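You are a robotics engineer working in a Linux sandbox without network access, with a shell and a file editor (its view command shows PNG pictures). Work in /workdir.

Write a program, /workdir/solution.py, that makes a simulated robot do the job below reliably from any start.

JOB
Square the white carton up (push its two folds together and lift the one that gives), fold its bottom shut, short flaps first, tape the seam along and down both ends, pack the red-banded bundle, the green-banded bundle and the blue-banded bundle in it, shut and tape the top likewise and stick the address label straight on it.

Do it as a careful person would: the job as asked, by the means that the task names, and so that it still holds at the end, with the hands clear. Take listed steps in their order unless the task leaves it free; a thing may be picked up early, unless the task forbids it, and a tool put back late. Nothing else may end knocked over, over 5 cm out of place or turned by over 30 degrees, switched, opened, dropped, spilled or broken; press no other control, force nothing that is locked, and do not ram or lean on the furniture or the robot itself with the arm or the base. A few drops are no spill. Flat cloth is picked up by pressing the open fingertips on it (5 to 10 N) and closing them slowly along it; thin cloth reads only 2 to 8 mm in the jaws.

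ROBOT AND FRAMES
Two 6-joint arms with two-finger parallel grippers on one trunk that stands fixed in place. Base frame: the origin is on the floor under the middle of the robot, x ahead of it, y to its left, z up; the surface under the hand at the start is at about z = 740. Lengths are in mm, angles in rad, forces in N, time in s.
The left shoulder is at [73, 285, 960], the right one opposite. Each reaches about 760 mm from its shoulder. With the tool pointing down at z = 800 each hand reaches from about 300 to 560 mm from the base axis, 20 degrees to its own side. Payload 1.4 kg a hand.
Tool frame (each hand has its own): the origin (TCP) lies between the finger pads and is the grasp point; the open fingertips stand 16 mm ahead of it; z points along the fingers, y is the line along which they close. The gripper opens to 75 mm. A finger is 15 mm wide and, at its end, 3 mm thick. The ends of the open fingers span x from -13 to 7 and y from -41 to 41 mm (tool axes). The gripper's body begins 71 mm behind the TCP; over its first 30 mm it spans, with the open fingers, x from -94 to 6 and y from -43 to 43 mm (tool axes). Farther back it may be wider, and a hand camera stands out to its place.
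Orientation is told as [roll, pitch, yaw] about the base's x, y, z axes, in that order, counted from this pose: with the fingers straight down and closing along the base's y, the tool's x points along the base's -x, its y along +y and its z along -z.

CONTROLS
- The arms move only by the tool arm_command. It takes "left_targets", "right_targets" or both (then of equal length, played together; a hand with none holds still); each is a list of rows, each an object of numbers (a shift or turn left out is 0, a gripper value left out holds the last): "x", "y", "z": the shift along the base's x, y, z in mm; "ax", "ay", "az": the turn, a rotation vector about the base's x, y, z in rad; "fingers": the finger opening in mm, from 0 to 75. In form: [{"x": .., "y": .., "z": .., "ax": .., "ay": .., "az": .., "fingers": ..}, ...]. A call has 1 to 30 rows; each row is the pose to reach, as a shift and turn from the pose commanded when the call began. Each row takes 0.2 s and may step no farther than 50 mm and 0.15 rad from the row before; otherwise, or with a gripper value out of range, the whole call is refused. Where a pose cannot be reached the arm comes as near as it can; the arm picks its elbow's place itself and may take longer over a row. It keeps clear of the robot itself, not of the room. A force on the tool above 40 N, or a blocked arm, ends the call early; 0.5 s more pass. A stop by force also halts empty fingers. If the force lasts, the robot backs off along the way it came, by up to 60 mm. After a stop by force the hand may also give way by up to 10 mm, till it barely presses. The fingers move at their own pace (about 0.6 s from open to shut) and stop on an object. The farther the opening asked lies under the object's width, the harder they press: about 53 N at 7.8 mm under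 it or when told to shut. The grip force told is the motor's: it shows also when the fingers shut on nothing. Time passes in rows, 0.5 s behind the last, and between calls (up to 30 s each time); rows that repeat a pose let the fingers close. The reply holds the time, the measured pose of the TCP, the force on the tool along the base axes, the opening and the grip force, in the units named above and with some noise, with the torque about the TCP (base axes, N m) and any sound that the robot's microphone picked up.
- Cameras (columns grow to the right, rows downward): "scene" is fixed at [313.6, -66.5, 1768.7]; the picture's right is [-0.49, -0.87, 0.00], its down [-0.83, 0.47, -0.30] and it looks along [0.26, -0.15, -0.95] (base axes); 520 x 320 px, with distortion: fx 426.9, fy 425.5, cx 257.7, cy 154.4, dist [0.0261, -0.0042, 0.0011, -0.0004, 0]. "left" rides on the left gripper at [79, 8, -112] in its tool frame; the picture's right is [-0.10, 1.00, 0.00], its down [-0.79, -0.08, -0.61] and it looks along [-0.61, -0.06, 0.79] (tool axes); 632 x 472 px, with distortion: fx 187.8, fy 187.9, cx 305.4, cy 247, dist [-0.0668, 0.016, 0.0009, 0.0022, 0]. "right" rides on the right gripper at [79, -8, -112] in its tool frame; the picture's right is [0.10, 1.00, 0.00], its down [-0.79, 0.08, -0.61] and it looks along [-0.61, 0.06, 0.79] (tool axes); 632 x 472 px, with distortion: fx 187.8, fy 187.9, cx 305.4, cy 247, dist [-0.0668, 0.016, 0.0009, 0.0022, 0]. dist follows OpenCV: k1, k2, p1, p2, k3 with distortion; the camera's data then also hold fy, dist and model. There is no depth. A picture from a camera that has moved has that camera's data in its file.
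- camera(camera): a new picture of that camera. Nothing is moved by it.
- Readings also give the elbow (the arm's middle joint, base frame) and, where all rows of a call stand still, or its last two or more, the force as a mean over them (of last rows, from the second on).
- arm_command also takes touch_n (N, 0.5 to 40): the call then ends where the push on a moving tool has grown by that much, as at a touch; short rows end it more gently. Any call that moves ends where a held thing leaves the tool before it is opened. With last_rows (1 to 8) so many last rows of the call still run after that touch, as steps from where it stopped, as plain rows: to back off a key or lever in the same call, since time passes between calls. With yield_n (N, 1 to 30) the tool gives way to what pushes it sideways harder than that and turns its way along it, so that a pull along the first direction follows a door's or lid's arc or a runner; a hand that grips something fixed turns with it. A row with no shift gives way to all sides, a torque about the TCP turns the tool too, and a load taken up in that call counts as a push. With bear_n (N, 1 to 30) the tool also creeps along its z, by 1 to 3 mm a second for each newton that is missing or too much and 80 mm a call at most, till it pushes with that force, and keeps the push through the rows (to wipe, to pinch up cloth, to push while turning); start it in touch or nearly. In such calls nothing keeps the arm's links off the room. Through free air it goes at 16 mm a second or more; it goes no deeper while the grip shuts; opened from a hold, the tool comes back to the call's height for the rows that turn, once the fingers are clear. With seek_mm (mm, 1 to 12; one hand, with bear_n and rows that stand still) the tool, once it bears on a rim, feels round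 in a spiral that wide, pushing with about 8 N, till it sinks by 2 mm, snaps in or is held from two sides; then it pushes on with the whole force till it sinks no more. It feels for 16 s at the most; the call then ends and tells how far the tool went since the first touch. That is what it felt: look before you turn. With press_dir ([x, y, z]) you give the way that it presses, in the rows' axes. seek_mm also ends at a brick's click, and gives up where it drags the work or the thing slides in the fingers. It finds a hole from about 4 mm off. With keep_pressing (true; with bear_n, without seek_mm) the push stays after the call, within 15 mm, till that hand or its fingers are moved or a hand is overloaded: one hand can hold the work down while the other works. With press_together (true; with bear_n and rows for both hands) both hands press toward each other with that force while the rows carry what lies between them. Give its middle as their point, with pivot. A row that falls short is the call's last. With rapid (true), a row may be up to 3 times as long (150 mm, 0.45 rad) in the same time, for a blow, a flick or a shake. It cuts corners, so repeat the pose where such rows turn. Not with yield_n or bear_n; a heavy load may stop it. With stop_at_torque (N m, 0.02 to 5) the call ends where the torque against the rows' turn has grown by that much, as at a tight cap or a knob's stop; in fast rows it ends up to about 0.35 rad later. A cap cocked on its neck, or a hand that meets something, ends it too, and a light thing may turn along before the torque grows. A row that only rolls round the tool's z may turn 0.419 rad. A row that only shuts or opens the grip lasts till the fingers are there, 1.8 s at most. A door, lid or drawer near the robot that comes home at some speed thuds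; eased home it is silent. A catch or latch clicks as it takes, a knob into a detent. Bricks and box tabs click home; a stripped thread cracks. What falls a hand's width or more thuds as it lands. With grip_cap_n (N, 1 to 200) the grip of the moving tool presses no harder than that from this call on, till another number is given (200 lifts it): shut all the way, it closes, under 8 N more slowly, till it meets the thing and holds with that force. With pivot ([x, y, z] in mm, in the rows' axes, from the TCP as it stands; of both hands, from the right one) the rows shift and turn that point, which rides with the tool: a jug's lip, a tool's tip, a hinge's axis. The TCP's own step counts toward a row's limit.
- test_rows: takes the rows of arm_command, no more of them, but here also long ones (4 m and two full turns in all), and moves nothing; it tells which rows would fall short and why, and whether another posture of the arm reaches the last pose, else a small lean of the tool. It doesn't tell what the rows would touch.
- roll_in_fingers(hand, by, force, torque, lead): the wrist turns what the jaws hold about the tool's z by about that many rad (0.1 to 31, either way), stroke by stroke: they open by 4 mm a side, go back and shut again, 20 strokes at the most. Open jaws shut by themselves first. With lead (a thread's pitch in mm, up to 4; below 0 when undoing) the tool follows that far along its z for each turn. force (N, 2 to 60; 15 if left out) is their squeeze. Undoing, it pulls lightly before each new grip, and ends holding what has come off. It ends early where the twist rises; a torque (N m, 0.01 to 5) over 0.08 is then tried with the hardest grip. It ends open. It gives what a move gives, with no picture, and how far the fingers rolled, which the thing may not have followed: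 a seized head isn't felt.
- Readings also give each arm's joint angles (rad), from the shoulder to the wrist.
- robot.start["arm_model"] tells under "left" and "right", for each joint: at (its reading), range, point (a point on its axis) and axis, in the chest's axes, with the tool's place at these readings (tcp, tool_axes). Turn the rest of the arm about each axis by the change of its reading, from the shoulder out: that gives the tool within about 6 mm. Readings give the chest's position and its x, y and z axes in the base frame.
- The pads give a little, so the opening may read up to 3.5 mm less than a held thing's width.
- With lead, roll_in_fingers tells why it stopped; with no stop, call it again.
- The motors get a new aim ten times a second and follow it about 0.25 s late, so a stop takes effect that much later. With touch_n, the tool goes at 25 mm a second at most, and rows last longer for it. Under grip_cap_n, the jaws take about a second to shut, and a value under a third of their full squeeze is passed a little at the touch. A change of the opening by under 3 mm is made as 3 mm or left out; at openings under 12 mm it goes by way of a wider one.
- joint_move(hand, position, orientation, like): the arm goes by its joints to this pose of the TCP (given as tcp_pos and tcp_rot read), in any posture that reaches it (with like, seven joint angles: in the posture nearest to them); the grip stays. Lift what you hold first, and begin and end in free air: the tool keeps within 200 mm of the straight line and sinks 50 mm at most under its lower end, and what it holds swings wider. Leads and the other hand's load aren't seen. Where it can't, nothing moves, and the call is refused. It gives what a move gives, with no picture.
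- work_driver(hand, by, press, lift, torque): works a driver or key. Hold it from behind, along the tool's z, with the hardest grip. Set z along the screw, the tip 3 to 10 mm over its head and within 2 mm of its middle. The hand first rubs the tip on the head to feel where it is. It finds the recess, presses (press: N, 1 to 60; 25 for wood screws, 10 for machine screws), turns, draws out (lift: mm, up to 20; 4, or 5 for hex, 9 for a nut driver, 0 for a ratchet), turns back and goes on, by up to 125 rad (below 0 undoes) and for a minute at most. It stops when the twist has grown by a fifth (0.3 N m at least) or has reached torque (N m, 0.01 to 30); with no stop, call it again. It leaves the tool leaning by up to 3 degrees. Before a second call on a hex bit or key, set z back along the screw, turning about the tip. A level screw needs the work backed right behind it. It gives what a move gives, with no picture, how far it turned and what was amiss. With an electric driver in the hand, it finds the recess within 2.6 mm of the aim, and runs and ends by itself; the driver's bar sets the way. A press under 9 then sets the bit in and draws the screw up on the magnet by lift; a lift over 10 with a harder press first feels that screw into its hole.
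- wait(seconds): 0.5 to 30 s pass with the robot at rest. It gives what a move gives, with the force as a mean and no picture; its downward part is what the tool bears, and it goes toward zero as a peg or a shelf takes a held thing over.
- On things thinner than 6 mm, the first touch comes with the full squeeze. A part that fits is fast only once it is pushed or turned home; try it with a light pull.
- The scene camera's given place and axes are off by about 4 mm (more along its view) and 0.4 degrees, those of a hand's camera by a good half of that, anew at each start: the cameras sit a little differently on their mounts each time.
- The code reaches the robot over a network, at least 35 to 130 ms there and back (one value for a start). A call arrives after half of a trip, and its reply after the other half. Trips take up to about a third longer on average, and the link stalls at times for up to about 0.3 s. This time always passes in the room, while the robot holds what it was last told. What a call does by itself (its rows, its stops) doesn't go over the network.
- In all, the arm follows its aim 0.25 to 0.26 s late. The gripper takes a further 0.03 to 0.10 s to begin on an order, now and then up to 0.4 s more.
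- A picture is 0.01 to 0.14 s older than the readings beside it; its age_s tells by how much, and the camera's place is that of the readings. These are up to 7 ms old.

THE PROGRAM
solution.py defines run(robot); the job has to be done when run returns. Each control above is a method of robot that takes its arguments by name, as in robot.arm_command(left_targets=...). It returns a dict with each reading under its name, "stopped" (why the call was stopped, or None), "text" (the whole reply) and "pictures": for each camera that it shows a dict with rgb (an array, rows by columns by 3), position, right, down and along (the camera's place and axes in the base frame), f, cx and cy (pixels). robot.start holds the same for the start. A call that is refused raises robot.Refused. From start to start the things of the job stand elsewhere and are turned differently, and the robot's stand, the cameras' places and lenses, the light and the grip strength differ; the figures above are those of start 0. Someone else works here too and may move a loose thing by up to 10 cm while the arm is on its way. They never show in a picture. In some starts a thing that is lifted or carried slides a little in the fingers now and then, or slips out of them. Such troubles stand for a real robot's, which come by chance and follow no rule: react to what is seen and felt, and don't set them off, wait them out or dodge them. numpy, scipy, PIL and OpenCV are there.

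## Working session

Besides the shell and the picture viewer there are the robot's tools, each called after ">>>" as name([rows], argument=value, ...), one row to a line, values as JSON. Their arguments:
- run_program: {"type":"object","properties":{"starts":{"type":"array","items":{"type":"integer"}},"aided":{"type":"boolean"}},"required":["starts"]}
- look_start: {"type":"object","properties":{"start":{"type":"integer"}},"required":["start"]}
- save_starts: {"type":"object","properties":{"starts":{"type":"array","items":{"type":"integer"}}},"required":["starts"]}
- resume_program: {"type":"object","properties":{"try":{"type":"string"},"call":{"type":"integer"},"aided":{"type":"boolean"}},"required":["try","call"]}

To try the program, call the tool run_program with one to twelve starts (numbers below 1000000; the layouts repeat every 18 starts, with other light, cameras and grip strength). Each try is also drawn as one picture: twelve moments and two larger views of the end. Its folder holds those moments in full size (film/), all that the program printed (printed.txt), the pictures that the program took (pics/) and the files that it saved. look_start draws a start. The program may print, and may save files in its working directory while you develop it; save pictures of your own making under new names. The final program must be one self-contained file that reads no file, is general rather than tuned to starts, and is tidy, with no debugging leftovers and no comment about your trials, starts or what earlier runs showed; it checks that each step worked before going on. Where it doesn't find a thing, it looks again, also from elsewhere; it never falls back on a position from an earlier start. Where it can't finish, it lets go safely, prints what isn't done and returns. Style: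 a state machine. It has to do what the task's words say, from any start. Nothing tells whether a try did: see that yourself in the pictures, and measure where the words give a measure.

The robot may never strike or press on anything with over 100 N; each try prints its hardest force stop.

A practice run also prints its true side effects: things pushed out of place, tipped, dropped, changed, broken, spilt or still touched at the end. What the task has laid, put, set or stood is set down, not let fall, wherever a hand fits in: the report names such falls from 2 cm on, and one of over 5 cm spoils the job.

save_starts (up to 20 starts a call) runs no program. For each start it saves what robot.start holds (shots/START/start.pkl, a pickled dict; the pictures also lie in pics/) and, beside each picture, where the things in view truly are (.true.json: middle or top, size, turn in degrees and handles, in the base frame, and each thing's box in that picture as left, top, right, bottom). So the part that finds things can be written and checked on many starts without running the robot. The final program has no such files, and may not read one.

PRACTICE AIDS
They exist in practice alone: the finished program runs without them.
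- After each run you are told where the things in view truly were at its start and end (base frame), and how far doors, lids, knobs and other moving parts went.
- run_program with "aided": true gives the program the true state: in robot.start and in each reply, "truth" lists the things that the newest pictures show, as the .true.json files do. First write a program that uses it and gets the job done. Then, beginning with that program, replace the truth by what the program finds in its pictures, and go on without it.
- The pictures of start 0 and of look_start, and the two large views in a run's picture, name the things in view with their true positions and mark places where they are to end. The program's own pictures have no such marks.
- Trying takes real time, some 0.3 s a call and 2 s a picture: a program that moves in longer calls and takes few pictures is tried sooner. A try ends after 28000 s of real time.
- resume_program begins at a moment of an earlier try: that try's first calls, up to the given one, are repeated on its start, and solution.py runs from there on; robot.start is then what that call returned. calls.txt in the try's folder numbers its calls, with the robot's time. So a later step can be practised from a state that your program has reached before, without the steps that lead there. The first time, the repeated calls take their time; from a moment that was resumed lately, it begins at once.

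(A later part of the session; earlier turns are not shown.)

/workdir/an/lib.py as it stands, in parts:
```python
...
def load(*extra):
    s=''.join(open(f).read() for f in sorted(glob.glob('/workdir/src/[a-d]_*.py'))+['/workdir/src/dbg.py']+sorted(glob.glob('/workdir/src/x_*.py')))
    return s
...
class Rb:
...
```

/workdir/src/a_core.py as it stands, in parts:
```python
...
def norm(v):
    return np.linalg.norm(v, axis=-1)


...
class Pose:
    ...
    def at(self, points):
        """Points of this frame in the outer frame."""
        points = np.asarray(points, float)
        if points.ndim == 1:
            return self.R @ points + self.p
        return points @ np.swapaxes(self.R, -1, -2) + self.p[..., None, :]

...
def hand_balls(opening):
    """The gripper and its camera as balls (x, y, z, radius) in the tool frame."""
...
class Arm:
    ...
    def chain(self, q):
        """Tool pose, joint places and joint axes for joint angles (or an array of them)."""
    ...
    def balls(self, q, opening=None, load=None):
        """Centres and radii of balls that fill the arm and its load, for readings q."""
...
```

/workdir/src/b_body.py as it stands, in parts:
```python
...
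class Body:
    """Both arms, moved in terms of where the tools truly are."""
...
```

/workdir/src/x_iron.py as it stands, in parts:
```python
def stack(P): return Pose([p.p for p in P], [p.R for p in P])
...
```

```bash
cd /workdir; cat src/x_lib.py src/x_pinch.py src/x_gun.py src/x_iron.py; sed -n '/def absorb/,$p' src/x_fold.py; cat go.sh p3.sh an/lib.py
```

```text
EDGE = np.array([7.0, 0, 16])
def wall(): return TRUTH['white carton left wall']['now']
def edge_pose(C, side, tilt, lean=0.0, gap=0.0):
    z = np.array([-side * math.tan(tilt), lean, -1]); R = C.R @ axes(z, x=-side * X)
    return Pose(C.at([side * (185 + gap), 0, 15 * math.sin(tilt) + 3 * abs(lean)]) - R @ EDGE, R)
def fold_poses(b, arm, K, side, end, angles, r=60, places=(-35, 0, 35), steepest=0.75, **kw):
    spots, scores = [], []; was = dict(K.angles)
    for phi in angles:
        K.angles[side, end] = phi * DEG
        if kw.get('both'): K.angles[kw['both'], end] = phi * DEG
        put(b, K); f = K.flap(side, end, phi * DEG)
        opts = [f.at([s, r, 6]) for s in places]; spots.append((opts, f))
        steep = np.clip(steepest + (TURNS[:, :, 2] @ f.R[:, 2]), 0, None) + kw.get('cost', 0)
        scores.append([b.fitness(arm, p, opening=0, ignore=kw.get('ignore', ())) - steep for p in opts])
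    K.angles = was; put(b, K)
    res = [b.sequence([s[k] for s in scores]) for k in range(len(places))]; k = int(np.argmax([r[1] for r in res])); print('fold', [round(float(r[1]), 2) for r in res])
    return [(Pose(o[k] - Rm @ TIP, Rm), f) for (o, f), Rm in zip(spots, res[k][0])]
def level(P):
    """nearest pose that stands level"""
    R = P.R.copy(); k = int(np.abs(R[2]).argmax()); up = np.sign(R[2, k]) * R[:, k]
    return Pose(P.p, turn(np.cross(up, Z)) @ R)
def lathe(b, K, goal, angle, spot, force=8):
    L, R = b.left, b.right; start = K.pose; n = int(abs(angle) / (16 * DEG)) + 1; height = TABLE + 165
    end = Pose(goal.p, goal.R @ about(X, -angle)); path = [start]
    for t in np.linspace(0, 1, n + 1):
        P = start.toward(end, t); P = Pose([P.p[0], P.p[1], height], P.R @ about(X, t * angle)); path.append(P)
    path.append(goal)
    O = [(a, r) for a in (0, 12, -12, 25, -25, 40, -40) for r in range(0, 360, 15)]
    grips = [tip_pose(Pose(R=about(X, r * DEG)), about(X, -r * DEG) @ (spot + [-113 - 7 * abs(math.sin(a * DEG)), 0, 0]), (math.cos(a * DEG), 0, math.sin(a * DEG)), y=Y) for a, r in O]
    G = Pose([g.p for g in grips], [g.R for g in grips]); sl, sr = [], []
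    for P in path:
        K.pose = P; put(b, K); sl.append(b.rate(L, P @ G, opening=44, touching=True, ignore=('arm',)))
        sr.append(b.fitness(R, P.at(spot + [116, 0, 0]), opening=0, ignore=('arm',)) - np.clip(0.6 + TURNS[:, :, 2] @ P.R[:, 0], 0, None))
    sl = np.min(sl, 0) - np.array([abs(a) / 200 for a, r in O]); g = grips[int(sl.argmax())]; turns, worst = b.sequence(sr, stiff=2); print('lathe', sl.max(), O[int(sl.argmax())], worst, turns[0][:, 2] @ start.R, turns[-1][:, 2] @ goal.R)
    K.pose = start; put(b, K)
    PL = [P @ g for P in path]; PR = [Pose(P.at(spot + [116, 0, 0]) - T @ TIP, T) for P, T in zip(path, turns)]; xs = [P.R[:, 0] for P in path]
    b.travel(R, PR[0] + 22 * xs[0], 0); b.travel(L, PL[0] + -22 * xs[0], 44)
    b.follow({L: [Step(PL[0] + -2 * xs[0])], R: [Step(PR[0] + 2 * xs[0])]}, 40); show_box(b, 'near')
    def step(k, F, d=0): return {L: Step(PL[k] + d * Z, F * xs[k]), R: Step(PR[k] + d * Z, -F * xs[k])}
    def go(*steps, speed=100): b.follow({a: [s[a] for s in steps] for a in b.arms}, speed); F = show_box(b).pose; brief(b, L, F); brief(b, R, F)
    go(step(0, force), speed=40); go(step(1, force)); [go(step(k, force), speed=70) for k in range(2, len(path) - 1)]
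    go(step(-1, force, 10), step(-1, force, -2), speed=50); go(step(-1, 0), speed=40)
    b.follow({L: [Step(PL[-1] + -25 * xs[-1])], R: [Step(PR[-1] + 25 * xs[-1])]}, 60); return show_box(b, 'done')
def pinches(K, flaps, depth=10, steps=8):
    """Tool poses in the carton's frame that take a flap by an edge."""
    out, names = [], []
    for side, end in flaps:
        f = K.at(Pose()).flap(side, end); w = (HALF[1] if SIDES[side][0] else HALF[0]) - 3
        spots = [((s * (w - 18), FLAP - depth), -Y) for s in np.linspace(-1, 1, 7)] + [((s * (w - depth), r), -s * X) for s in (1, -1) for r in (45, 60)]
        for (s, r), inward in spots:
            for a in range(-75, 76, steps):
                for sg in (1, -1):
                    R = axes(about(Z, a * DEG) @ inward, y=sg * Z)
                    out.append(f @ Pose(np.array([s, r, 1.5]) - R @ [-3, 0, 4], R)); names.append((side, end, round(s), r, 'free' if inward[1] else 'side', a, sg))
    return Pose([p.p for p in out], [p.R for p in out]), names
def lying(x, y, yaw): return Pose([x, y, TABLE + 78], about(Z, yaw * DEG) @ about(X, -90 * DEG))
def s2(x, y, yaw): return Pose([x, y, TABLE + 127.5], about(Z, yaw * DEG) @ about(X, math.pi))
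def box_balls(K):
    pts = []
    for B in K.blocks().values():
        pts += [B.pose.at([a, c, 0]) for a in np.linspace(-1, 1, int(B.half[0] / 22) + 1) * (B.half[0] - 4) for c in np.array([-1, 1]) * (B.half[1] - 4)]
    return np.array(pts)
def grip_scores(b, arm, K, P, G, names, **kw):
    was = K.pose; K.pose = P; put(b, K); own = np.array([f'carton {n[0]} flap {n[1]}' for n in names]); r = np.zeros(len(names))
    for o in set(own): r[own == o] = b.rate(arm, P @ G[own == o], opening=24, touching=True, ignore=('arm', o))
    K.pose = was; put(b, K); return r
def drop(b, K): [b.things.pop(n, None) for n in K.blocks()]
def plan_hold(b, K, flaps, goals, arms, cost=0.0):
    G, names = pinches(K, flaps); opts = []; goals = Pose([g.p for g in goals], [g.R for g in goals])
    for arm in arms:
        put(b, K); r0 = np.minimum(b.rate(arm, K.pose @ G, opening=24, touching=True, ignore=('carton',)), hand_room(K.at(Pose()), G, 24) / 8); keep = np.argsort(-r0)[:50]; drop(b, K)
        E = goals[:, None] @ G[keep]
        r = np.minimum(np.minimum(arm.reach(E)[1], arm.reach(E + 50 * Z)[1]) / 0.25, 1); r = np.minimum(r, r0[keep]) + 0.2 * (r + r0[keep]) - np.reshape(cost, (-1, 1))
        i, j = np.unravel_index(np.argsort(-r, axis=None)[:60], r.shape)
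        r = np.minimum(r[i, j], 1.4 * b.rate(arm, E[i, j], opening=24, touching=True, ignore=('arm',))); k = r.argmax(); opts.append((r[k], arm, keep[j[k]], goals[i[k]]))
    r, arm, k, goal = max(opts, key=lambda o: o[0]); print('hold', arm.name, names[k], round(r, 2), goal.p, round(yaw_of(goal) / DEG)); put(b, K)
    return arm, G[k], goal
def take(b, K, arm, g):
    P = K.pose @ g; b.travel(arm, P + -45 * P.R[:, 2], 30); b.settle(arm); b.move(arm, P, speed=50); b.grip(arm, 0); print('o', arm.opening)
def bring(b, K, arm, g, goal, swing=True):
    K2 = K if DRY else show_box(b, 'grip'); drop(b, K)
    pts = arm.true_pose().local(box_balls(K2)); arm.load = np.c_[pts, np.full(len(pts), 5.0)]
    b.shift(arm, 30 * Z, speed=60); show_box(b, 'up'); drop(b, K); E = goal @ g
    if swing: b.travel(arm, E + 30 * Z, pace=0.7)
    else: b.move(arm, E + 30 * Z)
    show_box(b, 'there'); drop(b, K)
    b.move(arm, E, speed=40); show_box(b, 'down'); brief(b, arm); b.grip(arm, 30); arm.load = np.zeros((0, 4)); b.shift(arm, -45 * E.R[:, 2], speed=60)
    if DRY: K = K.at(goal); put(b, K); return K
    return show_box(b, 'free')
def hand_room(K, G, opening, skip=None):
    B = hand_balls(opening); c = G.at(B[:, :3])
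    return np.min([(t.distance(c) - B[:, 3]).min(-1) for n, t in K.blocks().items() if n != skip], 0)
ROLLER, ROLLER_R = np.array([108.0, -59, 0]), 12.5
GUN_BALLS = np.array([(26 * math.cos(a), 26 * math.sin(a), 0, 30) for a in np.arange(6) * math.pi / 3] + [(110, -62, z, 13) for z in (-16, 0, 16)] + [(70, -35, z, 18) for z in (-12, 12)]
                     + [(x, -24, 0, 16) for x in range(-70, -181, -22)], float)
def true_gun():
    t = TRUTH['red tape gun']; return Pose(t['centre'], about(Z, t['yaw'] * DEG)) @ Pose([31.4, 6.2, 0])
def gun_grip(x=-90, tilt=0.0, depth=4, flip=1):
    R = about(Y, -tilt * DEG) @ axes(-Z, x=X if flip else -X); return Pose(np.array([x, -24, 0]) + depth * R[:, 2], R)
def gun_pose(centre, t, alpha):
    """the roller's centre, the way of travel, and the handle's angle above it"""
    a = alpha * DEG; x = -(math.cos(a) * t + math.sin(a) * Z); y = -math.sin(a) * t + math.cos(a) * Z; R = np.column_stack([x, y, np.cross(x, y)])
    return Pose(centre - R @ ROLLER, R)
def look_at(b, arm, spot, eye, wide=25):
    """a pose from which the camera, near eye, sees the spot"""
    cam = np.array([79, 8 * arm.side, -112.]); view = unit([-0.1, 0, 1]); eyes = eye + np.random.default_rng(0).normal(0, wide, (12, 3)); P = []
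    for e in eyes:
        ok = TURNS[(TURNS @ view) @ unit(spot - e) > 0.96]; P.append((e - ok @ cam, ok))
    P = Pose(np.vstack([p[0] for p in P]), np.vstack([p[1] for p in P])); r = b.rate(arm, P); print('look', round(r.max(), 2)); return P[int((r + 0.1 * P.R[:, 2, 0]).argmax())]
def gun_truth(b):
    for t in b.reply.get('truth') or []:
        if 'tape' in t['name']: print('    ', {k: v for k, v in t.items() if k not in ('box',)})
def ring(radius, z, count=40):
    spots = [np.array([math.cos(a), math.sin(a), 0]) for a in np.arange(count + 1) * 2 * math.pi / count]
    return [(radius * a + z * Z, radius * b + z * Z, unit(a + b)) for a, b in zip(spots, spots[1:])]
def redness(shot):
    rgb = shot.rgb.astype(np.float32); return rgb[..., 0] - 1.4 * rgb[..., 1]
def refine(shot, image, outline, pose, prior, radii=(10, 6, 3, 2), least=12, seen=None):
    camera, change = shot.camera(), np.zeros(6); image = blurred(image, 0.8)
    for radius in radii:
        at, normal = outline.pixels(shot, pose.nudged(change), camera)
        found, good = find_edges(image, at, normal, radius, least); good &= shot.inside(at) & (True if seen is None else seen)
        if good.sum() < 10: return pose, 0, 9
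        def misfit(x): return ((shot.project(pose.nudged(x).at(outline.points[good]), camera) - found[good]) * normal[good]).sum(-1)
        change = solve(misfit, change, prior, max(0.5, radius / 5), 4)[0]
    return pose.nudged(change), good.mean(), np.median(np.abs(misfit(change)))
HUB = Outline(ring(38, 26), 10, 1)
def tape(b, K, g, pics=False):
    L, R = b.left, b.right; pt = g.local(ROLLER); t = K.pose.R[:, 0] * np.sign(K.pose.R[1, 0]); F = Pose(K.pose.p + 53.5 * Z, axes(Z, x=t)); y = F.R[:, 1]; d = np.zeros(3)
    def G(s, h, a): return gun_pose(F.at(d + [s, 0, h]), t, a) @ g
    def go(*rows):
        b.follow({R: [Step(G(s, h, a), ft * t - fz * Z, point=pt) for s, h, a, ft, fz in rows]}, 45); K2 = true_box(b); print(BASE + b.calls, rows[-1], np.round(F.local(K2.pose.p)), end=''); brief(b, R, F, pt)
        return F.local(R.true_pose().at(pt))
    go((-140, -48, 85, 0, 0)); b.settle(R); go((-125.5, -48, 85, 3, 0)); p = go((-125.5, -48, 85, 6.5, 0), (-125.5, -48, 85, 6.5, 0)); d[0] = 0 if DRY else np.clip(p[0] + 125.5, -8, 8)
    go((-125.5, -16, 85, 6, -1)); go((-127, -16, 85, 0, 0), (-131, 19, 85, 0, -1), (-104, 19, 82, 0, 0)); p = go((-104, 12.5, 82, 0, 3), (-104, 12.5, 82, 0, 6)); d[2] = 0 if DRY else np.clip(p[2] - 12.5, -8, 8)
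    go((-65, 12.5, 82, 1, 6)); go((-25, 12.5, 82, 1, 6))
    b.move(L, L.aim.pose, speed=60); b.shift(L, 70 * Z + 40 * t); home(b, L); show_box(b)
    go((20, 12.5, 60, 1, 6)); go((65, 12.5, 38, 1, 6)); go((104, 12.5, 18, 1, 6))
    qs = [R.reach(G(*x))[0] for x in ((104, 12.5, 18), (132, 0, 18), (126, -50, 18), (126, -50, 34), (150, -50, 34))]; opts = []; down = TURNS[TURNS[:, 2, 2] < -0.5]
    for s in (-30, 0, 30):
        for k in (-55, 0, 55):
            P = Pose(F.at([s, k, 0]) - down @ TIP, down); r = b.rate(L, P, opening=0, touching=True, ignore=('arm',)); ok = np.flatnonzero(r > 0.3)
            if not len(ok): continue
            q = L.reach(P[ok])[0]; r = np.minimum(r[ok], np.min([b.clearance(L, q, opening=0, ignore=('carton',), other_q=o) for o in qs], 0) / 25) - (k == 0); opts.append((r.max(), s, k, P[ok][int(r.argmax())]))
    r, s, k, P = max(opts, key=lambda o: o[0]); print('press', round(r, 2), s, k, P.R[:, 2] @ F.R)
    b.travel(L, P + 25 * Z, 0); b.settle(L); b.move(L, P, push=-13 * Z, speed=60); brief(b, L, F)
    go((106, 15, 18, 0, 0), (132, 17, 18, 0, 0), (132, -24, 18, 0, 0)); go((125.5, -24, 18, -2.5, 0)); go((125.5, -24, 18, -6, 0)); go((125.5, -50, 18, -6, 1)); snap(b, L, 'l0')
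    go((125.5, -50, 27, -5, 0), (125.5, -50, 35, -5, 0)); go((125.5, -50, 35, 0, 0), (150, -50, 35, 0, 0)); snap(b, L, 'l1')
    b.move(L, P, speed=60); b.shift(L, 60 * Z); home(b, L); show_box(b)
def stack(P): return Pose([p.p for p in P], [p.R for p in P])
def bar_point(sg): return np.array([-40, sg * 65.0, -58])
def bar_pose(spot, way, sg, pitch=10, roll=0):
    """The lower finger's ridge (sg: the side of the tool's y that is down) on a spot, the fingers pointing along way."""
    R = axes(way * math.cos(pitch * DEG) - Z * math.sin(pitch * DEG), y=-sg * Z) @ about(Z, roll * DEG)
    return Pose(spot - R @ bar_point(sg), R)
HEEL_TIP, HEEL_WAY = np.array([-12.0, 0, 15]), unit([81.0, 0, 80])
def heel_pose(spot, way, slope, back, yaw=0, roll=0):
    """The heel of the shut fingers on a spot, back mm behind their tips; they point along way and rise by slope."""
    d = about(Z, yaw * DEG) @ way * math.cos(slope * DEG) + Z * math.sin(slope * DEG)
    R = axes(d, x=Z) @ about(Z, roll * DEG) @ axes(HEEL_WAY, x=X).T
    pt = HEEL_TIP - back * HEEL_WAY + Y * np.sign(-R[2, 1]) * (3 + 0.22 * back) * min(1, abs(roll) / 15)
    return Pose(spot - R @ pt, R), pt

SHORT_PLAN = [(0, 18, 3), (0, 18, 6.5), (12, 17, 7.5), (25, 15, 8), (40, 12, 7.5), (55, 8, 7), (70, 3, 6.5), (85, -4, 6.5), (97, -14, 6.5), (106, -22, 6.5)]
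def short_iron(b, K, arm, side, end, back=35):
    way = -K.wall(side, end).R[:, 2]; opts = []; drop(b, K)
    def steps(yaw, roll, s):
        out = []
        for phi, slope, V in SHORT_PLAN:
            P, pt = heel_pose(K.flap(side, end, phi * DEG).at([s, FLAP, BOARD]) - 8 * Z, way, slope, back, yaw, roll)
            out.append(Step(P, V * (0.15 * way - Z), 0, pt))
        return out
    walls = [t for n, t in K.blocks().items() if side not in n and ('flap' not in n or n.endswith(f' {end}'))]; B = hand_balls(0)
    for yaw in (-30, -20, -10, 0, 10, 20, 30):
        for roll in (-45, -30, -15, 0, 15, 30, 45):
            for s in (-25, 0, 25):
                P = stack([x.pose for x in steps(yaw, roll, s)]); c = P.at(B[:, :3]); room = min((t.distance(c) - B[:, 3]).min() for t in walls)
                opts.append((min(b.rate(arm, P, opening=0, ignore=('arm',)).min(), room / 15) - abs(roll) / 300 - abs(yaw) / 200 - abs(s) / 300, yaw, roll, s))
    r, yaw, roll, s = max(opts); print('iron', arm.name, side, round(r, 2), yaw, roll, s); put(b, K); S = steps(yaw, roll, s)
    b.travel(arm, S[0].pose + 28 * Z, 0); b.settle(arm); extra = 0
    for x, p in zip(S, SHORT_PLAN):
        b.follow({arm: [Step(x.pose, x.push - extra * Z, 0, x.point)]}, 60); K2 = show_box(b, p[0]); brief(b, arm, K.wall(side, end) @ Pose([0, 46.5, 0]), x.point)
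        if p[0] > 20: extra = np.clip(extra + 0.1 * (arm.true_pose().at(x.point) - x.pose.at(x.point))[2], -3, 3); print('      extra %.1f' % extra)
    b.follow({arm: [Step(S[-3].pose), Step(S[-6].pose + 25 * Z)]}, 80)
    if DRY: K = K.folded({(side, end): 56 * DEG}); put(b, K); return K
    return show_box(b, 'free')
def drive(b, arm, steps, F, tags, gain=0.1, first=3):
    extra = 0
    for k, (x, tag) in enumerate(zip(steps, tags)):
        b.follow({arm: [Step(x.pose, x.push - extra * Z, x.fingers, x.point)]}, 60); show_box(b, tag); brief(b, arm, F, x.point)
        if k >= first: extra = np.clip(extra + gain * (arm.true_pose().at(x.point) - x.pose.at(x.point))[2], -3, 3); print('      extra %.1f' % extra)
def absorb(b, arm, gain=0.7):
    limit = np.array([.05, .05, .05, .15, .15, .1])
    arm.trim = np.clip(arm.trim + gain * (arm.reach(arm.aim.pose)[0] - arm.reach(arm.true_pose())[0]), -limit, limit)
def push_pair(b, K, sides, end, angles, r=58, moment=350, places=(0, 0)):
    P = {}; b.away = b.__dict__.get('away') or {a: K.wall(s).R[:, 2] for a, s in zip(b.arms, sides)}
    for arm, side, other, s in zip(b.arms, sides, sides[::-1], places): P[arm] = push_plan(b, arm, K, side, end, angles, other, r, s=s)
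    del b.away
    for arm in b.arms: p, f = P[arm][0]; b.travel(arm, p + 15 * f.R[:, 2], 0); b.settle(arm)
    for k, phi in enumerate(angles):
        b.follow({a: [Step(P[a][k][0], -P[a][k][1].R[:, 2] * np.clip((phi - K.angles[s, end] / DEG) / 25, 0, 1) * moment / r)] for a, s in zip(b.arms, sides)}, 60); K2 = show_box(b, phi)
        print('      ', *[np.round(K2.flap(s, end).local(a.true_pose().at(TIP))) for a, s in zip(b.arms, sides)], *[np.round(-a.force @ K2.flap(s, end).R) for a, s in zip(b.arms, sides)], *[np.round(norm(a.true_pose().p - a.aim.pose.p)) for a in b.arms])
        for a in b.arms: absorb(b, a)
    return P
def home(b, arm): b.travel(arm, Pose([330, 150 if arm is b.left else -420, 1010], READ_UPRIGHT))
def fork_pose(K, side, end, turn_, s, height, opening, gap=1.0):
    """Jaws astride a wall, the outer finger beside it; height of the tips over the crease."""
    W = K.wall(side, end); R = W.R @ turn_
    return Pose(W.at([s, 46.5 + height, BOARD + gap - opening / 2]) - R @ TIP, R)
def crease(b, K, arm, side, end):
    opts = []; K2 = K.folded({(side, end): 170 * DEG}); K0 = K2.at(Pose()); drop(b, K)
    for tau in (-15, -8, 0, 8, 15):
        for sg in (1, -1):
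            T = about(Z, tau * DEG) @ axes(-Y, y=sg * Z)
            for s in range(-50, 51, 5):
                P = stack([fork_pose(K, side, end, T, s, h, o) for h, o in ((40, 55), (-28, 40), (-28, 14))])
                others = [t for n, t in K2.blocks().items() if side not in n]; B = hand_balls(40); c = P[1:].at(B[:, :3])
                room = np.min([(t.distance(c) - B[:, 3]).min() for t in others]); opts.append((min(b.rate(arm, P, opening=40).min(), room / 10), tau, s, T, room))
    r, tau, s, T, room = max(opts, key=lambda o: o[0]); print('crease', round(r, 2), tau, s, round(room)); put(b, K)
    b.travel(arm, fork_pose(K, side, end, T, s, 45, 55, 4), 55); b.settle(arm)
    for h, o, F in ((10, 55, 2), (-8, 50, 6), (-20, 45, 6), (-28, 35, 6), (-28, 22, 4), (-28, 11, 3)):
        b.follow({arm: [Step(fork_pose(K, side, end, T, s, h, o, 2), -F * Z, o)] * 2}, 40); K2 = show_box(b, (h, o)); print('     ', np.round(K2.wall(side, end).local(arm.true_pose().at(TIP)) - [0, 46.5, 0]), arm.opening, arm.squeeze)
        absorb(b, arm, 0.5)
    arm.trim *= 0; b.follow({arm: [Step(fork_pose(K, side, end, T, s, h, o, 4), None, o) for h, o in ((-20, 30), (0, 45), (45, 55))]}, 60)
    if DRY: K = K.folded({(side, end): 92 * DEG}); put(b, K); return K
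    return show_box(b, 'free')
def carry_fold(b, K, arm, side, end, goal, top=75, press=3):
    K0 = K.at(Pose()); G, names = pinches(K0, [(side, end)], depth=4, steps=6); G = K0.flap(side, end).inverse() @ G; KG = K.at(goal)
    A = np.linspace(K.angles[side, end], top * DEG, 5)
    room = np.min([hand_room(K0.folded({(side, end): a}), K0.flap(side, end, a) @ G, o, f'carton {side} flap {end}') for a, o in ((A[0], 24), (A[2], 24), (A[-1], 3))], 0); drop(b, K)
    r = np.min([b.rate(arm, F @ G, opening=24, touching=True) for F in [K.flap(side, end)] + [KG.flap(side, end, a) for a in A[::2]]] + [room / 6], 0); k = r.argmax(); print('carry fold', names[k], round(r[k], 2)); put(b, K); g = G[k]
    take(b, K, arm, K0.flap(side, end) @ g); drop(b, K)
    b.follow({arm: [Step(K.flap(side, end) @ g + 25 * Z), Step(KG.flap(side, end) @ g + 25 * Z), Step(KG.flap(side, end) @ g)]}, 70); b.settle(arm); show_box(b, 'moved'); M = -KG.wall(side, end).R[:, 0]
    b.follow({arm: [Step(KG.flap(side, end, a) @ g, -press * Z, moment=M * 330 * min(1, (a - A[0]) / 0.4)) for a in A]}, 60); show_box(b, 'folded'); brief(b, arm)
    P = KG.flap(side, end, 0.5 * A[-1]) @ g; b.move(arm, P, speed=60); b.grip(arm, 24); b.shift(arm, -40 * P.R[:, 2])
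    if DRY: K = KG.folded({(side, end): 37 * DEG}); put(b, K); return K
    return show_box(b, 'free')
#!/bin/bash
# go.sh eN.py RUN CALL : build and dry-run
cd /workdir; ./mk.sh $1 $2 $3 && timeout 550 python3 dry.py $2 $3 2>&1 | cut -c1-180 | grep -v '^ *$' | tail -${4:-12}
#!/bin/bash
/workdir/p2.sh ${1:-150} | tr '\n' '~' | sed 's/~ \([lr] \|extra\)/ \1/g; s/ xz -\?0.00 zz -\?1.00//g; s/F\[[^]]*\]//g' | tr '~' '\n' | grep -v '^ *$'
import glob,pickle,json,os,sys
os.environ['DRY']='1'
def load(*extra):
    s=''.join(open(f).read() for f in sorted(glob.glob('/workdir/src/[a-d]_*.py'))+['/workdir/src/dbg.py']+sorted(glob.glob('/workdir/src/x_*.py')))
    return s
def truth(n):
    return {t['name']:t for f in glob.glob(f'/workdir/shots/{n}/pics/*.true.json') for t in json.load(open(f))['things']}
class Rb:
    def __init__(s,n=1): s.start=pickle.load(open(f'/workdir/shots/{n}/start.pkl','rb'))
os.makedirs('/tmp/dry',exist_ok=True); os.chdir('/tmp/dry')
```

```bash
cd /workdir; cat src/e54.py; for e in e27 e31 e32 e30 e49 e50 e51 e52 e53; do echo "## $e"; cat src/$e.py; done; cat dry.py mk.sh mk.py
```

```text
def run(robot):
    b = Body(robot); restore(b); L, R = b.left, b.right; rng = np.random.default_rng(3); out = []
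    b.things = {'shelf': SHELF}
    for a in b.arms: a.errors *= 0; a.load = np.zeros((0, 4))
    def row(arm, P): return dict(zip(('x', 'y', 'z', 'ax', 'ay', 'az'), map(float, np.r_[P.p - arm.sent.p, turn_of(P.R @ arm.sent.R.T)])))
    q0 = {a: a.joints(a.sent)[0] for a in b.arms}
    while len(out) < (3 if DRY else 260):
        q = {}
        for a in b.arms:
            while True:
                P = Pose(np.array([rng.uniform(280, 520), rng.uniform(-220, 150), rng.uniform(850, 1080)]), TURNS[rng.integers(len(TURNS))]); qq, room = a.joints(P)
                if room > 0.1 and P.R[2, 2] < 0.2 and b.clearance(a, qq, ignore=('arm',)) > 25: q[a] = qq; break
        # right goes first, then the left closes in
        mid = np.array([0.2, 0.2, 1.8, 1.0, 1.57, 0]); 
        cl = lambda ql, qr: float(b.clearance(L, ql, other_q=qr))
        if cl(q[L], q[R]) > -25 or cl(mid, q[R]) < 70: continue
        path = np.linspace(mid, q[L], 200); c = b.clearance(L, path, other_q=q[R]); k0 = int(np.argmax(c < 65)); k1 = int(np.argmax(c < -24))
        ql = [(q0[L] + mid) / 2, mid, mid, mid] + list(np.linspace(mid, path[k0], 4)[1:]) + list(np.linspace(path[k0], path[k1], 22)); qr = [q0[R], q0[R], (q0[R] + q[R]) / 2] + [q[R]] * (len(ql) - 3)
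        try: r = robot.test_rows(left_targets=[row(L, L.tool(x)) for x in ql], right_targets=[row(R, R.tool(x)) for x in qr])
        except robot.Refused as e: print(e); continue
        out.append((ql, qr, r.get('text')))
        if len(out) < 3: print(r.get('text')[:700], [k for k in r])
    pickle.dump((out, L.fingers, R.fingers), open('probe.pkl', 'wb')); print(' ' * 2500)
## e27
def run(robot):
    b = Body(robot); restore(b); L, R = b.left, b.right
    C = true_flat(); true_things(b); x, y = C.R[:, 0], C.R[:, 1]; b.things['carton'] = block(C, (-185, -127, 0), (185, 127, 12))
    O = (0, .1, .2, .3)
    PL = best(b, L, [tip_pose(C, (-187.6, 0, 1.3 + 7 * l), (math.tan(25 * DEG), l, -1), y=-X) for l in O], cost=np.array(O), opening=0, ignore=('carton',))
    PR = edge_pose(C, 1, 34 * DEG)
    b.travel(R, PR + 12 * x + 25 * Z, 64); b.travel(L, PL + -6 * x + 18 * Z, 0)
    CL = look_flat(b, L, C); CR = look_flat(b, R, C); PL = CL @ C.inverse() @ PL; PR = CR @ C.inverse() @ PR
    b.follow({L: [Step(PL + -5 * x, -5 * Z)], R: [Step(PR + 6 * x, -5 * Z)]}, 25)
    for F, dn, up in ((6, 3, 0), (12, 3, 0), (18, 3, 0), (18, 0, 4), (18, 0, 12), (18, 0, 24)):
        b.follow({L: [Step(PL, F * x - 3 * Z)], R: [Step(PR + up * Z, -F * x - dn * Z, point=EDGE)]}, 30); print(F, up, wall())
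        if up == 0 and F < 18: PL = Pose(L.true_pose().p, PL.R); PR = Pose(R.true_pose().p, PR.R)
        if norm(L.true_pose().p - PL.p) > 25: return
    if wall() < 6: return
    t0 = 2 * DEG
    def arc(t, F, N=0):
        u = math.cos(t) * x + math.sin(t) * Z; d = unit(150 * u + 220 * x)
        r = PR + 150 * (u - math.cos(t0) * x - math.sin(t0) * Z)
        Rl = about(y, -0.2 * t) @ PL.R; l = Pose(PL.at(TIP) - Rl @ TIP, Rl)
        return {L: [Step(l, F * d[0:2] @ np.eye(3)[:2] - 3 * Z)], R: [Step(r, -F * d - N * Z, point=EDGE)]}
    for t, F, N in ((25, 10, 0), (35, 6, 0), (50, 4, 0), (70, 4, 0), (90, 3, 2), (95, 1, 6), (90, 1, 12)):
        b.follow(arc(t * DEG, F, N), 40)
    b.move(L, L.true_pose() + -25 * x + 25 * Z); K = show_box(b); hold = R.aim
    A = (0, 15, 30, 50, 75); P = fold_poses(b, L, K, 'left', -1, A, 62, (0, 25))
    b.travel(L, P[0][0] + 12 * P[0][1].R[:, 2], 0)
    for phi, (p, f) in zip(A, P):
        d = unit((hold.pose.at(EDGE) - p.at(TIP)) * [1, 1, 0]); F = d * min(phi / 25, 1) * 300 / 62 / max(0.7, -d @ f.R[:, 2])
        b.follow({L: [Step(p, F)], R: [Step(hold.pose, hold.push - 0.5 * F, point=EDGE)]}, 50); K2 = show_box(b, phi); brief(b, L, K2.pose @ flap_frame('left', -1, K2.angles['left', -1]))
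    b.follow({L: [Step(P[3][0] + 10 * P[3][1].R[:, 2]), Step(P[2][0] + 15 * P[2][1].R[:, 2])], R: [hold]}, 60); show_box(b)
    b.move(R, R.true_pose(), speed=30); b.shift(R, 30 * Z + 20 * x, speed=50); show_box(b, 'free'); snap(b, L); print(' ' * 2500)
## e31
def run(robot):
    b = Body(robot); restore(b); L, R = b.left, b.right
    K = show_box(b); x = K.pose.R[:, 0]; b.move(L, L.true_pose() + -25 * x + 25 * Z); K = show_box(b)
    b.travel(L, Pose([330, 150, 1000], READ_UPRIGHT)); K = show_box(b); brief(b, R, K.pose, EDGE)
    t0 = math.pi / 2 - K.skew; P = R.true_pose()
    def arc(t, N): return Step(P + 150 * ((math.cos(t * DEG) - math.cos(t0)) * x + (math.sin(t * DEG) - math.sin(t0)) * Z), -N * Z, point=EDGE)
    for t, N in ((100, 6), (110, 3), (120, 2), (135, 2), (135, 2), (120, 1), (105, 1), (95, 0)):
        b.follow({R: [arc(t, N)]}, 50); K = show_box(b, t); brief(b, R, K.pose, EDGE)
    b.shift(R, 30 * Z + 20 * x, speed=50); show_box(b, 'free')
    for t in (3, 10, 30, 30): b.note(robot.wait(seconds=t)); snap(b, L); show_box(b, f'wait {t}')
    print(' ' * 2500)
## e32
def run(robot):
    b = Body(robot); restore(b); L, R = b.left, b.right
    K = show_box(b); x = K.pose.R[:, 0]; print(R.q)
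    t0 = math.pi / 2 - K.skew; P = R.true_pose(); E = P.at(EDGE)
    def arc(t, N, lean=0):
        Rm = about(Z, lean * DEG) @ P.R
        return Step(Pose(E + 150 * ((math.cos(t * DEG) - math.cos(t0)) * x + (math.sin(t * DEG) - math.sin(t0)) * Z) - Rm @ EDGE, Rm), -N * Z, point=EDGE)
    for l in (-12, 12): print(l, R.reach(arc(140, 0, l).pose))
    l = max((-12, 12), key=lambda l: R.reach(arc(140, 0, l).pose)[1])
    for t, N, le in ((130, 2, l / 2), (140, 2, l), (120, 1, l / 2), (105, 1, 0), (95, 0, 0)):
        b.follow({R: [arc(t, N, le)]}, 50); K = show_box(b, t); brief(b, R, K.pose, EDGE)
    b.shift(R, 30 * Z + 20 * x, speed=50); show_box(b, 'free')
    for t in (3, 10, 30, 30): b.note(robot.wait(seconds=t)); snap(b, R); show_box(b, f'wait {t}')
    print(' ' * 2500)
## e30
def run(robot):
    b = Body(robot); restore(b); L, R = b.left, b.right; true_things(b)
    K = show_box(b); K.pose = level(K.pose); b.travel(R, Pose([330, -420, 1000], READ_UPRIGHT))
    spots = [(x, y, a) for a in range(-60, 0, 6) for x, y in ((450, -150), (470, -110), (440, -110))]
    arm, g, goal = plan_hold(b, K, [('left', -1)], [s2(*s) for s in spots], [L]); take(b, K, arm, g)
    K = bring(b, K, arm, g, goal); K.pose = level(K.pose)
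    arm, g, goal = plan_hold(b, K, [('front', -1), ('back', -1)], [s2(440, -160, -72)], [L]); take(b, K, arm, g)
    K = bring(b, K, arm, g, goal); K.pose = level(K.pose); K.skew = 0; put(b, K)
    P = fold_pair(b, K, SHORT, -1, (0, 15, 30, 45, 60, 75, 90, 105, 120, 135))
    b.follow({a: [Step(P[a][k][0] + 8 * P[a][k][1].R[:, 2]) for k in (-1, -3, -4, -5, -6)] for a in b.arms}, 80); show_box(b)
    b.follow({a: [Step(a.aim.pose + 40 * Z)] for a in b.arms}, 80); show_box(b)
    for t in (20,): b.note(robot.wait(seconds=t)); snap(b, L); show_box(b, f'wait {t}')
    print(' ' * 2500)
## e49
def run(robot):
    b = Body(robot); restore(b); L, R = b.left, b.right
    K = show_box(b); K.pose = level(K.pose)
    arm, g, goal = plan_hold(b, K, [('front', -1), ('back', -1)], [s2(455, -150, -88)], [L, R]); take(b, K, arm, g)
    K = bring(b, K, arm, g, goal); K.pose = level(K.pose); home(b, L); home(b, R); show_box(b, 'home')
    K = short_iron(b, K, R, 'right', -1); K.pose = level(K.pose); home(b, R)
    K = short_iron(b, K, L, 'left', -1); K.pose = level(K.pose)
    print(' ' * 2500)
## e50
def run(robot):
    b = Body(robot); restore(b); L, R = b.left, b.right
    K = show_box(b); K.pose = level(K.pose)
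    K = short_iron(b, K, L, 'left', -1); K.pose = level(K.pose); home(b, L); show_box(b)
    K = short_iron(b, K, R, 'right', -1); K.pose = level(K.pose); home(b, R); show_box(b)
    print(' ' * 2500)
## e51
def run(robot):
    b = Body(robot); restore(b); L, R = b.left, b.right
    K = show_box(b); K.pose = level(K.pose); t = -K.pose.R[:, 0]; F = Pose(K.pose.p + 50.5 * Z, axes(Z, x=t)); y = F.R[:, 1]
    def hold(h, V, yaw=0, roll=-8):
        P, pt = heel_pose(F.at([5, -18, h]), t, 0, 59, yaw, roll); return Step(P, -V * Z, 0, pt)
    drop(b, K); print([round(float(b.rate(R, stack([hold(h, 0, yaw, roll).pose for h in (0, 90)]), opening=0).min()), 2) for yaw in (0, -10) for roll in (-15, 0, 15)]); put(b, K)
    b.travel(R, hold(90, 0).pose, 0); b.settle(R)
    drive(b, R, [hold(*x) for x in ((45, 1), (30, 5), (15, 8), (2, 11), (0, 12))], F, 'abcde', first=9)
    def bar(side, phi, V, roll, inward=0):
        n = -K.wall(side, -1).R[:, 2]; sg = np.sign(n @ y)
        spot = K.flap(side, -1, phi * DEG).at([0, FLAP, BOARD]) + 92 * t + inward * n
        return Step(bar_pose(spot, -t, 1, 8, -sg * roll), V * (0.12 * n - Z), 75, bar_point(1))
    S = [bar('front', *x) for x in ((0, 3, 12), (0, 7, 12), (12, 9, 12), (25, 9.5, 10), (40, 9, 8), (55, 8.5, 5), (70, 8, 2), (82, 8, 0))]
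    print('normal', np.round(S[0].pose.R[:, 1] @ F.R, 2))
    b.travel(L, S[0].pose + 25 * Z, 75); b.settle(L)
    drive(b, L, S[:5], F, (0, 0, 12, 25, 40)); snap(b, L, 'l0')
    b.follow({R: [hold(10, 0), Step(hold(60, 0).pose + -30 * t), Step(hold(110, 0).pose + -80 * t)]}, 80); show_box(b, 'R off')
    drive(b, L, S[5:], F, (55, 70, 82), first=0)
    b.follow({L: [Step(S[5].pose), Step(S[4].pose + 45 * Z)]}, 80); show_box(b, 'L off')
    S = [bar('back', *x, 25) for x in ((0, 3, 12), (0, 7, 12), (12, 9, 12), (25, 9.5, 8), (38, 10, 0))] + [Step(bar_pose(F.at([92, 0, h]), -t, 1, 8), -V * Z, 75, bar_point(1)) for h, V in ((45, 11), (25, 12), (3, 12))]
    b.move(L, S[0].pose + 25 * Z); b.settle(L)
    drive(b, L, S, F, (0, 0, 12, 25, 38, 'a', 'b', 'c'), first=9)
    print(' ' * 2500)
## e52
def run(robot):
    b = Body(robot); restore(b); L, R = b.left, b.right
    K = show_box(b); K.pose = level(K.pose); t = -K.pose.R[:, 0]; F = Pose(K.pose.p + 50.5 * Z, axes(Z, x=t)); y = F.R[:, 1]
    def tips(h, V):
        P, pt = heel_pose(F.at([-65, 32, h]), t, -14, 0, 0, -8); return Step(P, -V * Z, 0, pt)
    b.travel(R, tips(30, 0).pose, 0); b.settle(R); drive(b, R, [tips(4, 3), tips(4, 11)], F, 'ab', first=9)
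    def bar(side, phi, V, roll, inward=0):
        n = -K.wall(side, -1).R[:, 2]; sg = np.sign(n @ y)
        spot = K.flap(side, -1, phi * DEG).at([0, FLAP, BOARD]) + 88 * t + inward * n
        return Step(bar_pose(spot, -t, 1, 8, -sg * roll), V * (0.12 * n - Z), 75, bar_point(1))
    S = [bar('back', *x) for x in ((0, 3, 12), (0, 7, 12), (12, 9, 12), (25, 9.5, 10), (40, 8.5, 8), (55, 7, 5), (70, 6.5, 2), (90, 8, 0), (90, 12, 0))]
    b.follow({L: [Step(L.true_pose()), Step(L.true_pose() + 100 * Z), Step(S[0].pose + 25 * Z)]}, 100); b.settle(L); show_box(b, 'over')
    drive(b, L, S, F, (0, 0, 12, 25, 40, 55, 70, 90, 90), first=9)
    b.follow({R: [tips(4, 0), tips(50, 0)]}, 80); show_box(b, 'R off'); snap(b, R, 'r0')
    G = true_gun(); g = gun_grip(-80, 0); P = G @ g; pt = g.local(ROLLER); print(R.reach(P))
    b.travel(R, P + 70 * Z, 70); b.settle(R); snap(b, R, 'r1'); b.things.pop('red tape gun'); b.move(R, P, speed=50); b.settle(R); snap(b, R, 'r2'); b.grip(R, 0); print('o', R.opening)
    R.load = np.c_[g.local(GUN_BALLS[:, :3]), GUN_BALLS[:, 3]]; R.weight = (4.0, g.local([0, -8, 0])); b.shift(R, 60 * Z, speed=60); snap(b, R, 'r3')
    K = show_box(b); K.pose = level(K.pose); t = -K.pose.R[:, 0]; c = K.pose.p + 53.5 * Z; F = Pose(c, axes(Z, x=t))
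    b.travel(R, gun_pose(c - 150 * t - 45 * Z, t, 85) @ g); b.settle(R); brief(b, R, F, pt); snap(b, R, 'r4'); snap(b, L, 'l4'); snap(b, 'scene', 's4'); gun_truth(b)
    print(' ' * 2500)
## e53
def run(robot):
    b = Body(robot); restore(b); L, R = b.left, b.right
    K = show_box(b); K.pose = level(K.pose); g = Pose([-6, -3, 0]) @ gun_grip(-80, 0)
    tape(b, K, g)
    G = flat_pose(199, -571, -15 * DEG, 769) @ Pose([31.4, 6.2, 0]); P = G @ gun_grip(-80, 0); b.travel(R, P + 50 * Z, pace=0.8); b.move(R, P + 1 * Z, speed=40); R.weight = (0, TIP); b.move(R, P); b.grip(R, 70); R.load = np.zeros((0, 4)); b.shift(R, 80 * Z); gun_truth(b)
    b.things['red tape gun'] = block(G, (-195, -70, -29), (125, 57, 29)); home(b, R); snap(b, R, 'r2'); snap(b, L, 'l2'); show_box(b)
    print(' ' * 2500)
"""dry.py RUN CALL | shots/N : runs solution.py on an ideal kinematic robot, to catch slips in the code"""
import sys,glob,pickle,os,runpy,numpy as np
from scipy.spatial.transform import Rotation as Rot
def log(d):
    out=[]; f=open(d+'/log.pkl','rb')
    while True:
        try: out.append(pickle.load(f))
        except EOFError: return out
U=np.diag([-1.,1,-1])
class Mock:
    class Refused(Exception): pass
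    def __init__(s,start):
        s.start=start; s.r=dict(start); s.r['stopped']=None; s.r['text']=''; s.pics=pickle.load(open('/workdir/shots/1/start.pkl','rb'))
        s.P={h:(np.array(start[h+'_tcp_pos'],float),Rot.from_euler('xyz',start[h+'_tcp_rot']).as_matrix()@U) for h in('left','right')}
    def arm_command(s,left_targets=None,right_targets=None,**kw):
        for h,T in(('left',left_targets),('right',right_targets)):
            if not T: continue
            assert len(T)<=30; p0,R0=s.P[h]; pl,Rl=p0,R0
            for t in T:
                p=p0+[t.get(k,0) for k in 'xyz']; R=Rot.from_rotvec([t.get(k,0) for k in('ax','ay','az')]).as_matrix()@R0
                assert np.linalg.norm(p-pl)<=50 and Rot.from_matrix(R@Rl.T).magnitude()<=.15,('step',np.linalg.norm(p-pl),Rot.from_matrix(R@Rl.T).magnitude()); pl,Rl=p,R
                if 'fingers' in t: s.r[h+'_opening']=t['fingers']
            s.P[h]=(p,R); s.r[h+'_tcp_pos']=list(p); s.r[h+'_tcp_rot']=list(Rot.from_matrix(R@U).as_euler('xyz'))
        return dict(s.r)
    def wait(s,seconds): return dict(s.r)
    def test_rows(s,**k): return dict(text='')
    def camera(s,camera):
        pic=dict(s.pics['pictures'][camera])
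        if camera!='scene':
            p0=np.array(s.pics[camera+'_tcp_pos']); R0=Rot.from_euler('xyz',s.pics[camera+'_tcp_rot']).as_matrix()@U; p,R=s.P[camera]
            pic['position']=p+R@R0.T@(pic['position']-p0)
            for k in('right','down','along'): pic[k]=R@R0.T@pic[k]
        return {**s.r,'pictures':{camera:pic}}
if __name__=='__main__':
    a=sys.argv[1]
    if a.startswith('shots'):
        import json
        st=pickle.load(open(a+'/start.pkl','rb')); st['truth']=[t for f in glob.glob(a+'/pics/*.true.json') for t in json.load(open(f))['things']]
    else:
        d=sorted(glob.glob(f'/workdir/runs/{a}*'))[-1]; L=log(d); import re; m=re.findall(r'^BASE = (\d+)',open(d+'/solution.py').read(),re.M); n=int(sys.argv[2])-(int(m[-1]) if m else 0); st={}; T={}
        for l in L[:n+1]:
            st.update(l); T={k:v for k,v in T.items() if 'white carton' not in k or not l.get('truth')}; T.update({t['name']:t for t in l.get('truth') or []})
        st['truth']=list(T.values())
    os.environ['DRY']='1'; os.makedirs('/tmp/dry',exist_ok=True); os.chdir('/tmp/dry'); os.system('rm -f /tmp/dry/*')
    runpy.run_path('/workdir/solution.py')['run'](Mock(st))
#!/bin/bash
python3 /workdir/mk.py "$@"
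"""mk.py eN.py [RUN CALL]: builds solution.py, with the state of an earlier run at a call"""
import sys,glob,pickle,zlib,base64,py_compile,os
os.chdir('/workdir/src'); a=sys.argv[1:]
s=''.join(open(f).read() for f in sorted(glob.glob('[a-d]_*.py'))+['dbg.py']+sorted(glob.glob('x_*.py'))+[a[0]])
if len(a)>1:
    d=sorted(glob.glob(f'/workdir/runs/{a[1]}*'))[-1]; n=int(a[2]); best=None; s+=f'\nBASE = {n}\n'
    if os.path.exists(d+'/state.pkl'):
        f=open(d+'/state.pkl','rb')
        while True:
            try: k,v=pickle.load(f)
            except EOFError: break
            if k<=n and not (a[1]<'021' and best and best[0]==k==n and len(a)>3): best=(k,v)
        print('state of call',best[0]); s+=f'STATE = {base64.b64encode(zlib.compress(best[1]))!r}\n'
open('../solution.py','w').write(s); py_compile.compile('../solution.py',doraise=True)
```

```bash
cd /workdir; cat > an/probe.py <<'EOF'
exec(open('/workdir/an/lib.py').read()); exec(load())
import re
b = Body(Rb(1)); L, R = b.left, b.right; b.things = {}
D, lf, rf = pickle.load(open('/workdir/runs/068_start1/probe.pkl', 'rb')); print(len(D), lf, rf)
for l, r, t in D[:4]: print(np.shape(l), np.shape(r), t[:600]); print()
EOF
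python3 an/probe.py
```

```text
260 0.0 0.0
(29, 6) (29, 6) left hand would fall short: row 19, 20, 21, 22, 23, 24, 25, 26, 27, 28, 29 (row 19: the arm would meet the other arm; short by 5.0 mm and 0.035 rad; another posture of the arm reaches the last pose)

(29, 6) (29, 6) left hand would fall short: row 29 (row 29: the arm would meet the other arm; short by 7.0 mm and 0.07 rad; another posture of the arm reaches the last pose)

(29, 6) (29, 6) every row is in reach

(29, 6) (29, 6) every row is in reach
```

```bash
cd /workdir; cat > an/probe.py <<'EOF'
exec(open('/workdir/an/lib.py').read()); exec(load())
import re
b = Body(Rb(1)); L, R = b.left, b.right; b.things = {}; L.fingers = R.fingers = 0
D, lf, rf = pickle.load(open('/workdir/runs/068_start1/probe.pkl', 'rb'))
res = []
def D2(ql, qr):
    c, r = L.balls(ql); s, t = R.balls(qr); return norm(c[:, None] - s[None]) - r[:, None] - t
def name(i):
    if i < 8: return ['up1','up2','elb','f1','f2','f3','wr','w2'][i]
    B = hand_balls(0)[i - 8]
    return 'cam' if B[0] >= 10 and B[2] < -100 else 'mot' if B[2] < -100 else 'body' if B[2] < -80 else 'fing'
for l, r, t in D:
    m = re.search(r'left hand would fall short: row (\d+).*?\(row (\d+): ([^;]*); short by ([\d.]+) mm', t)
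    if not m:
        d = D2(l[-1], r[-1]); i, j = np.unravel_index(d.argmin(), d.shape); res.append((-99, d.min(), name(i), name(j), t[:40])); continue
    k = int(m.group(2)) - 1
    d = D2(l[k - 1], r[k - 1]); i, j = np.unravel_index(d.argmin(), d.shape); res.append((k + 1, d.min(), name(i), name(j), m.group(3)))
hit = [x for x in res if x[0] > 7 and 'other arm' in x[4]]
print(len(hit), len([x for x in res if x[0] == -99]), len(res))
print(np.percentile([x[1] for x in hit], [0, 10, 25, 50, 75, 90, 97, 100]))
import collections
g = collections.defaultdict(list)
for x in hit: g[tuple(sorted(x[2:4]))].append(round(x[1]))
for k, v in sorted(g.items()): print(k, sorted(v))
print([x for x in res if -99 < x[0] <= 7][:10])
print(collections.Counter(tuple(sorted(x[2:4])) for x in res if x[0] == -99))
EOF
python3 an/probe.py
```

```text
132 128 260
[-11.68  -6.76  -0.42  14.18  28.56  42.06  49.34  60.23]
('body', 'body') [-3, 0, 2, 13, 14, 18, 21, 22, 28, 32, 33, 39, 42, 44, 45, 47, 52]
('body', 'cam') [31, 36]
('body', 'f2') [5]
('body', 'f3') [-4]
('body', 'fing') [-9, -8, -7, -5, -5, -3, 0, 5, 6, 10, 14, 17, 19, 20, 24, 25, 28, 28, 28, 34, 50, 53]
('body', 'mot') [-9, -7, -4, 3, 3, 9, 9, 12, 15, 16, 21, 21, 26, 27, 29, 30, 31, 31, 36, 41, 60]
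('body', 'w2') [-3, 5, 6, 49]
('body', 'wr') [-3, 7, 9, 15, 19, 39]
('cam', 'cam') [4, 13, 29, 43]
('cam', 'f2') [-8]
('cam', 'fing') [-11, 8]
('cam', 'mot') [-12, 8, 15, 24, 34, 36]
('cam', 'w2') [5]
('cam', 'wr') [-9, 3]
('f1', 'w2') [16]
('f2', 'mot') [23]
('f3', 'fing') [-3]
('fing', 'fing') [15]
('fing', 'mot') [-10, -9, -8, -8, -7, -6, -6, -6, -6, -5, -5, -4, -4, -2, 1, 8, 12, 13, 15, 20, 23, 24]
('fing', 'w2') [-7, 2, 8, 10, 45]
('fing', 'wr') [5, 17]
('mot', 'mot') [29, 40]
('mot', 'w2') [20, 47]
('mot', 'wr') [28, 37]
('w2', 'wr') [42, 47]
('wr', 'wr') [42]
[]
Counter({('body', 'fing'): 38, ('fing', 'fing'): 25, ('cam', 'fing'): 17, ('body', 'cam'): 12, ('body', 'body'): 10, ('cam', 'mot'): 9, ('fing', 'mot'): 8, ('cam', 'cam'): 5, ('cam', 'w2'): 3, ('cam', 'f3'): 1})
```

```bash
cd /workdir; cat > an/probe2.py <<'EOF'
exec(open('/workdir/an/lib.py').read()); exec(load())
import re
from scipy.optimize import minimize, differential_evolution
b = Body(Rb(1)); L, R = b.left, b.right
D, lf, rf = pickle.load(open('/workdir/runs/068_start1/probe.pkl', 'rb'))
QL, QR, hit = [], [], []
for l, r, t in D:
    m = re.search(r'\(row (\d+): ([^;]*); short by ([\d.]+) mm', t)
    if not m: QL.append(l[-1]); QR.append(r[-1]); hit.append(0); continue
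    k = int(m.group(1)) - 1
    QL += [l[k], l[k - 2]]; QR += [r[k], r[k - 2]]; hit += [1, 0]
hit = np.array(hit); CL, CR = L.chain(np.array(QL)), R.chain(np.array(QR))
def balls(C, p):
    T, pl, _ = C; x0, z0, x1, z1, rh, rf, rw, cx, cz, rc = p
    pts = [T.at([x0 + (x1 - x0) * t, 0, z0 + (z1 - z0) * t]) for t in np.linspace(0, 1, 7)]; rad = [rh] * 7
    pts += [pl[:, 2] + (pl[:, 3] - pl[:, 2]) * t for t in np.linspace(0, 1, 7)]; rad += [rf] * 7
    pts += [pl[:, 3] + (pl[:, 4] - pl[:, 3]) * t for t in np.linspace(0, 1, 3)]; rad += [rw] * 3
    pts += [T.at([cx, 0, cz])]; rad += [rc]
    return np.stack(pts, 1), np.array(rad)
def dist(p):
    a, r = balls(CL, p); c, s = balls(CR, p); return (norm(a[:, :, None] - c[:, None]) - r[:, None] - s).min((1, 2))
def cost(p): d = dist(p); return (np.sqrt(1 + np.clip(d * (2 * hit - 1), 0, None) ** 2) - 1).sum()
r = differential_evolution(cost, [(-60, 20), (-220, -120), (-60, 20), (-110, 10), (30, 80), (30, 80), (30, 80), (20, 100), (-150, -80), (0, 60)], maxiter=60, popsize=8, seed=1, polish=False)
r = minimize(cost, r.x, method='Nelder-Mead', options=dict(maxfev=2500)); print(r.x, r.fun); d = dist(r.x); e = d * (2 * hit - 1); print(np.round(np.sort(e)[::-1][:25]))
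EOF
time python3 an/probe2.py
```

```text
[ -10.89 -230.09  -25.45  -49.94   25.67   58.98   66.04   72.28  -96.6    -5.05] 1567.4149414173917
[387. 136.  40.  39.  34.  34.  28.  26.  25.  24.  24.  23.  22.  22.  21.  20.  20.  19.  18.  16.  16.  16.  15.  15.  14.]
real	0m29.688s
user	0m23.116s
sys	0m6.730s
```

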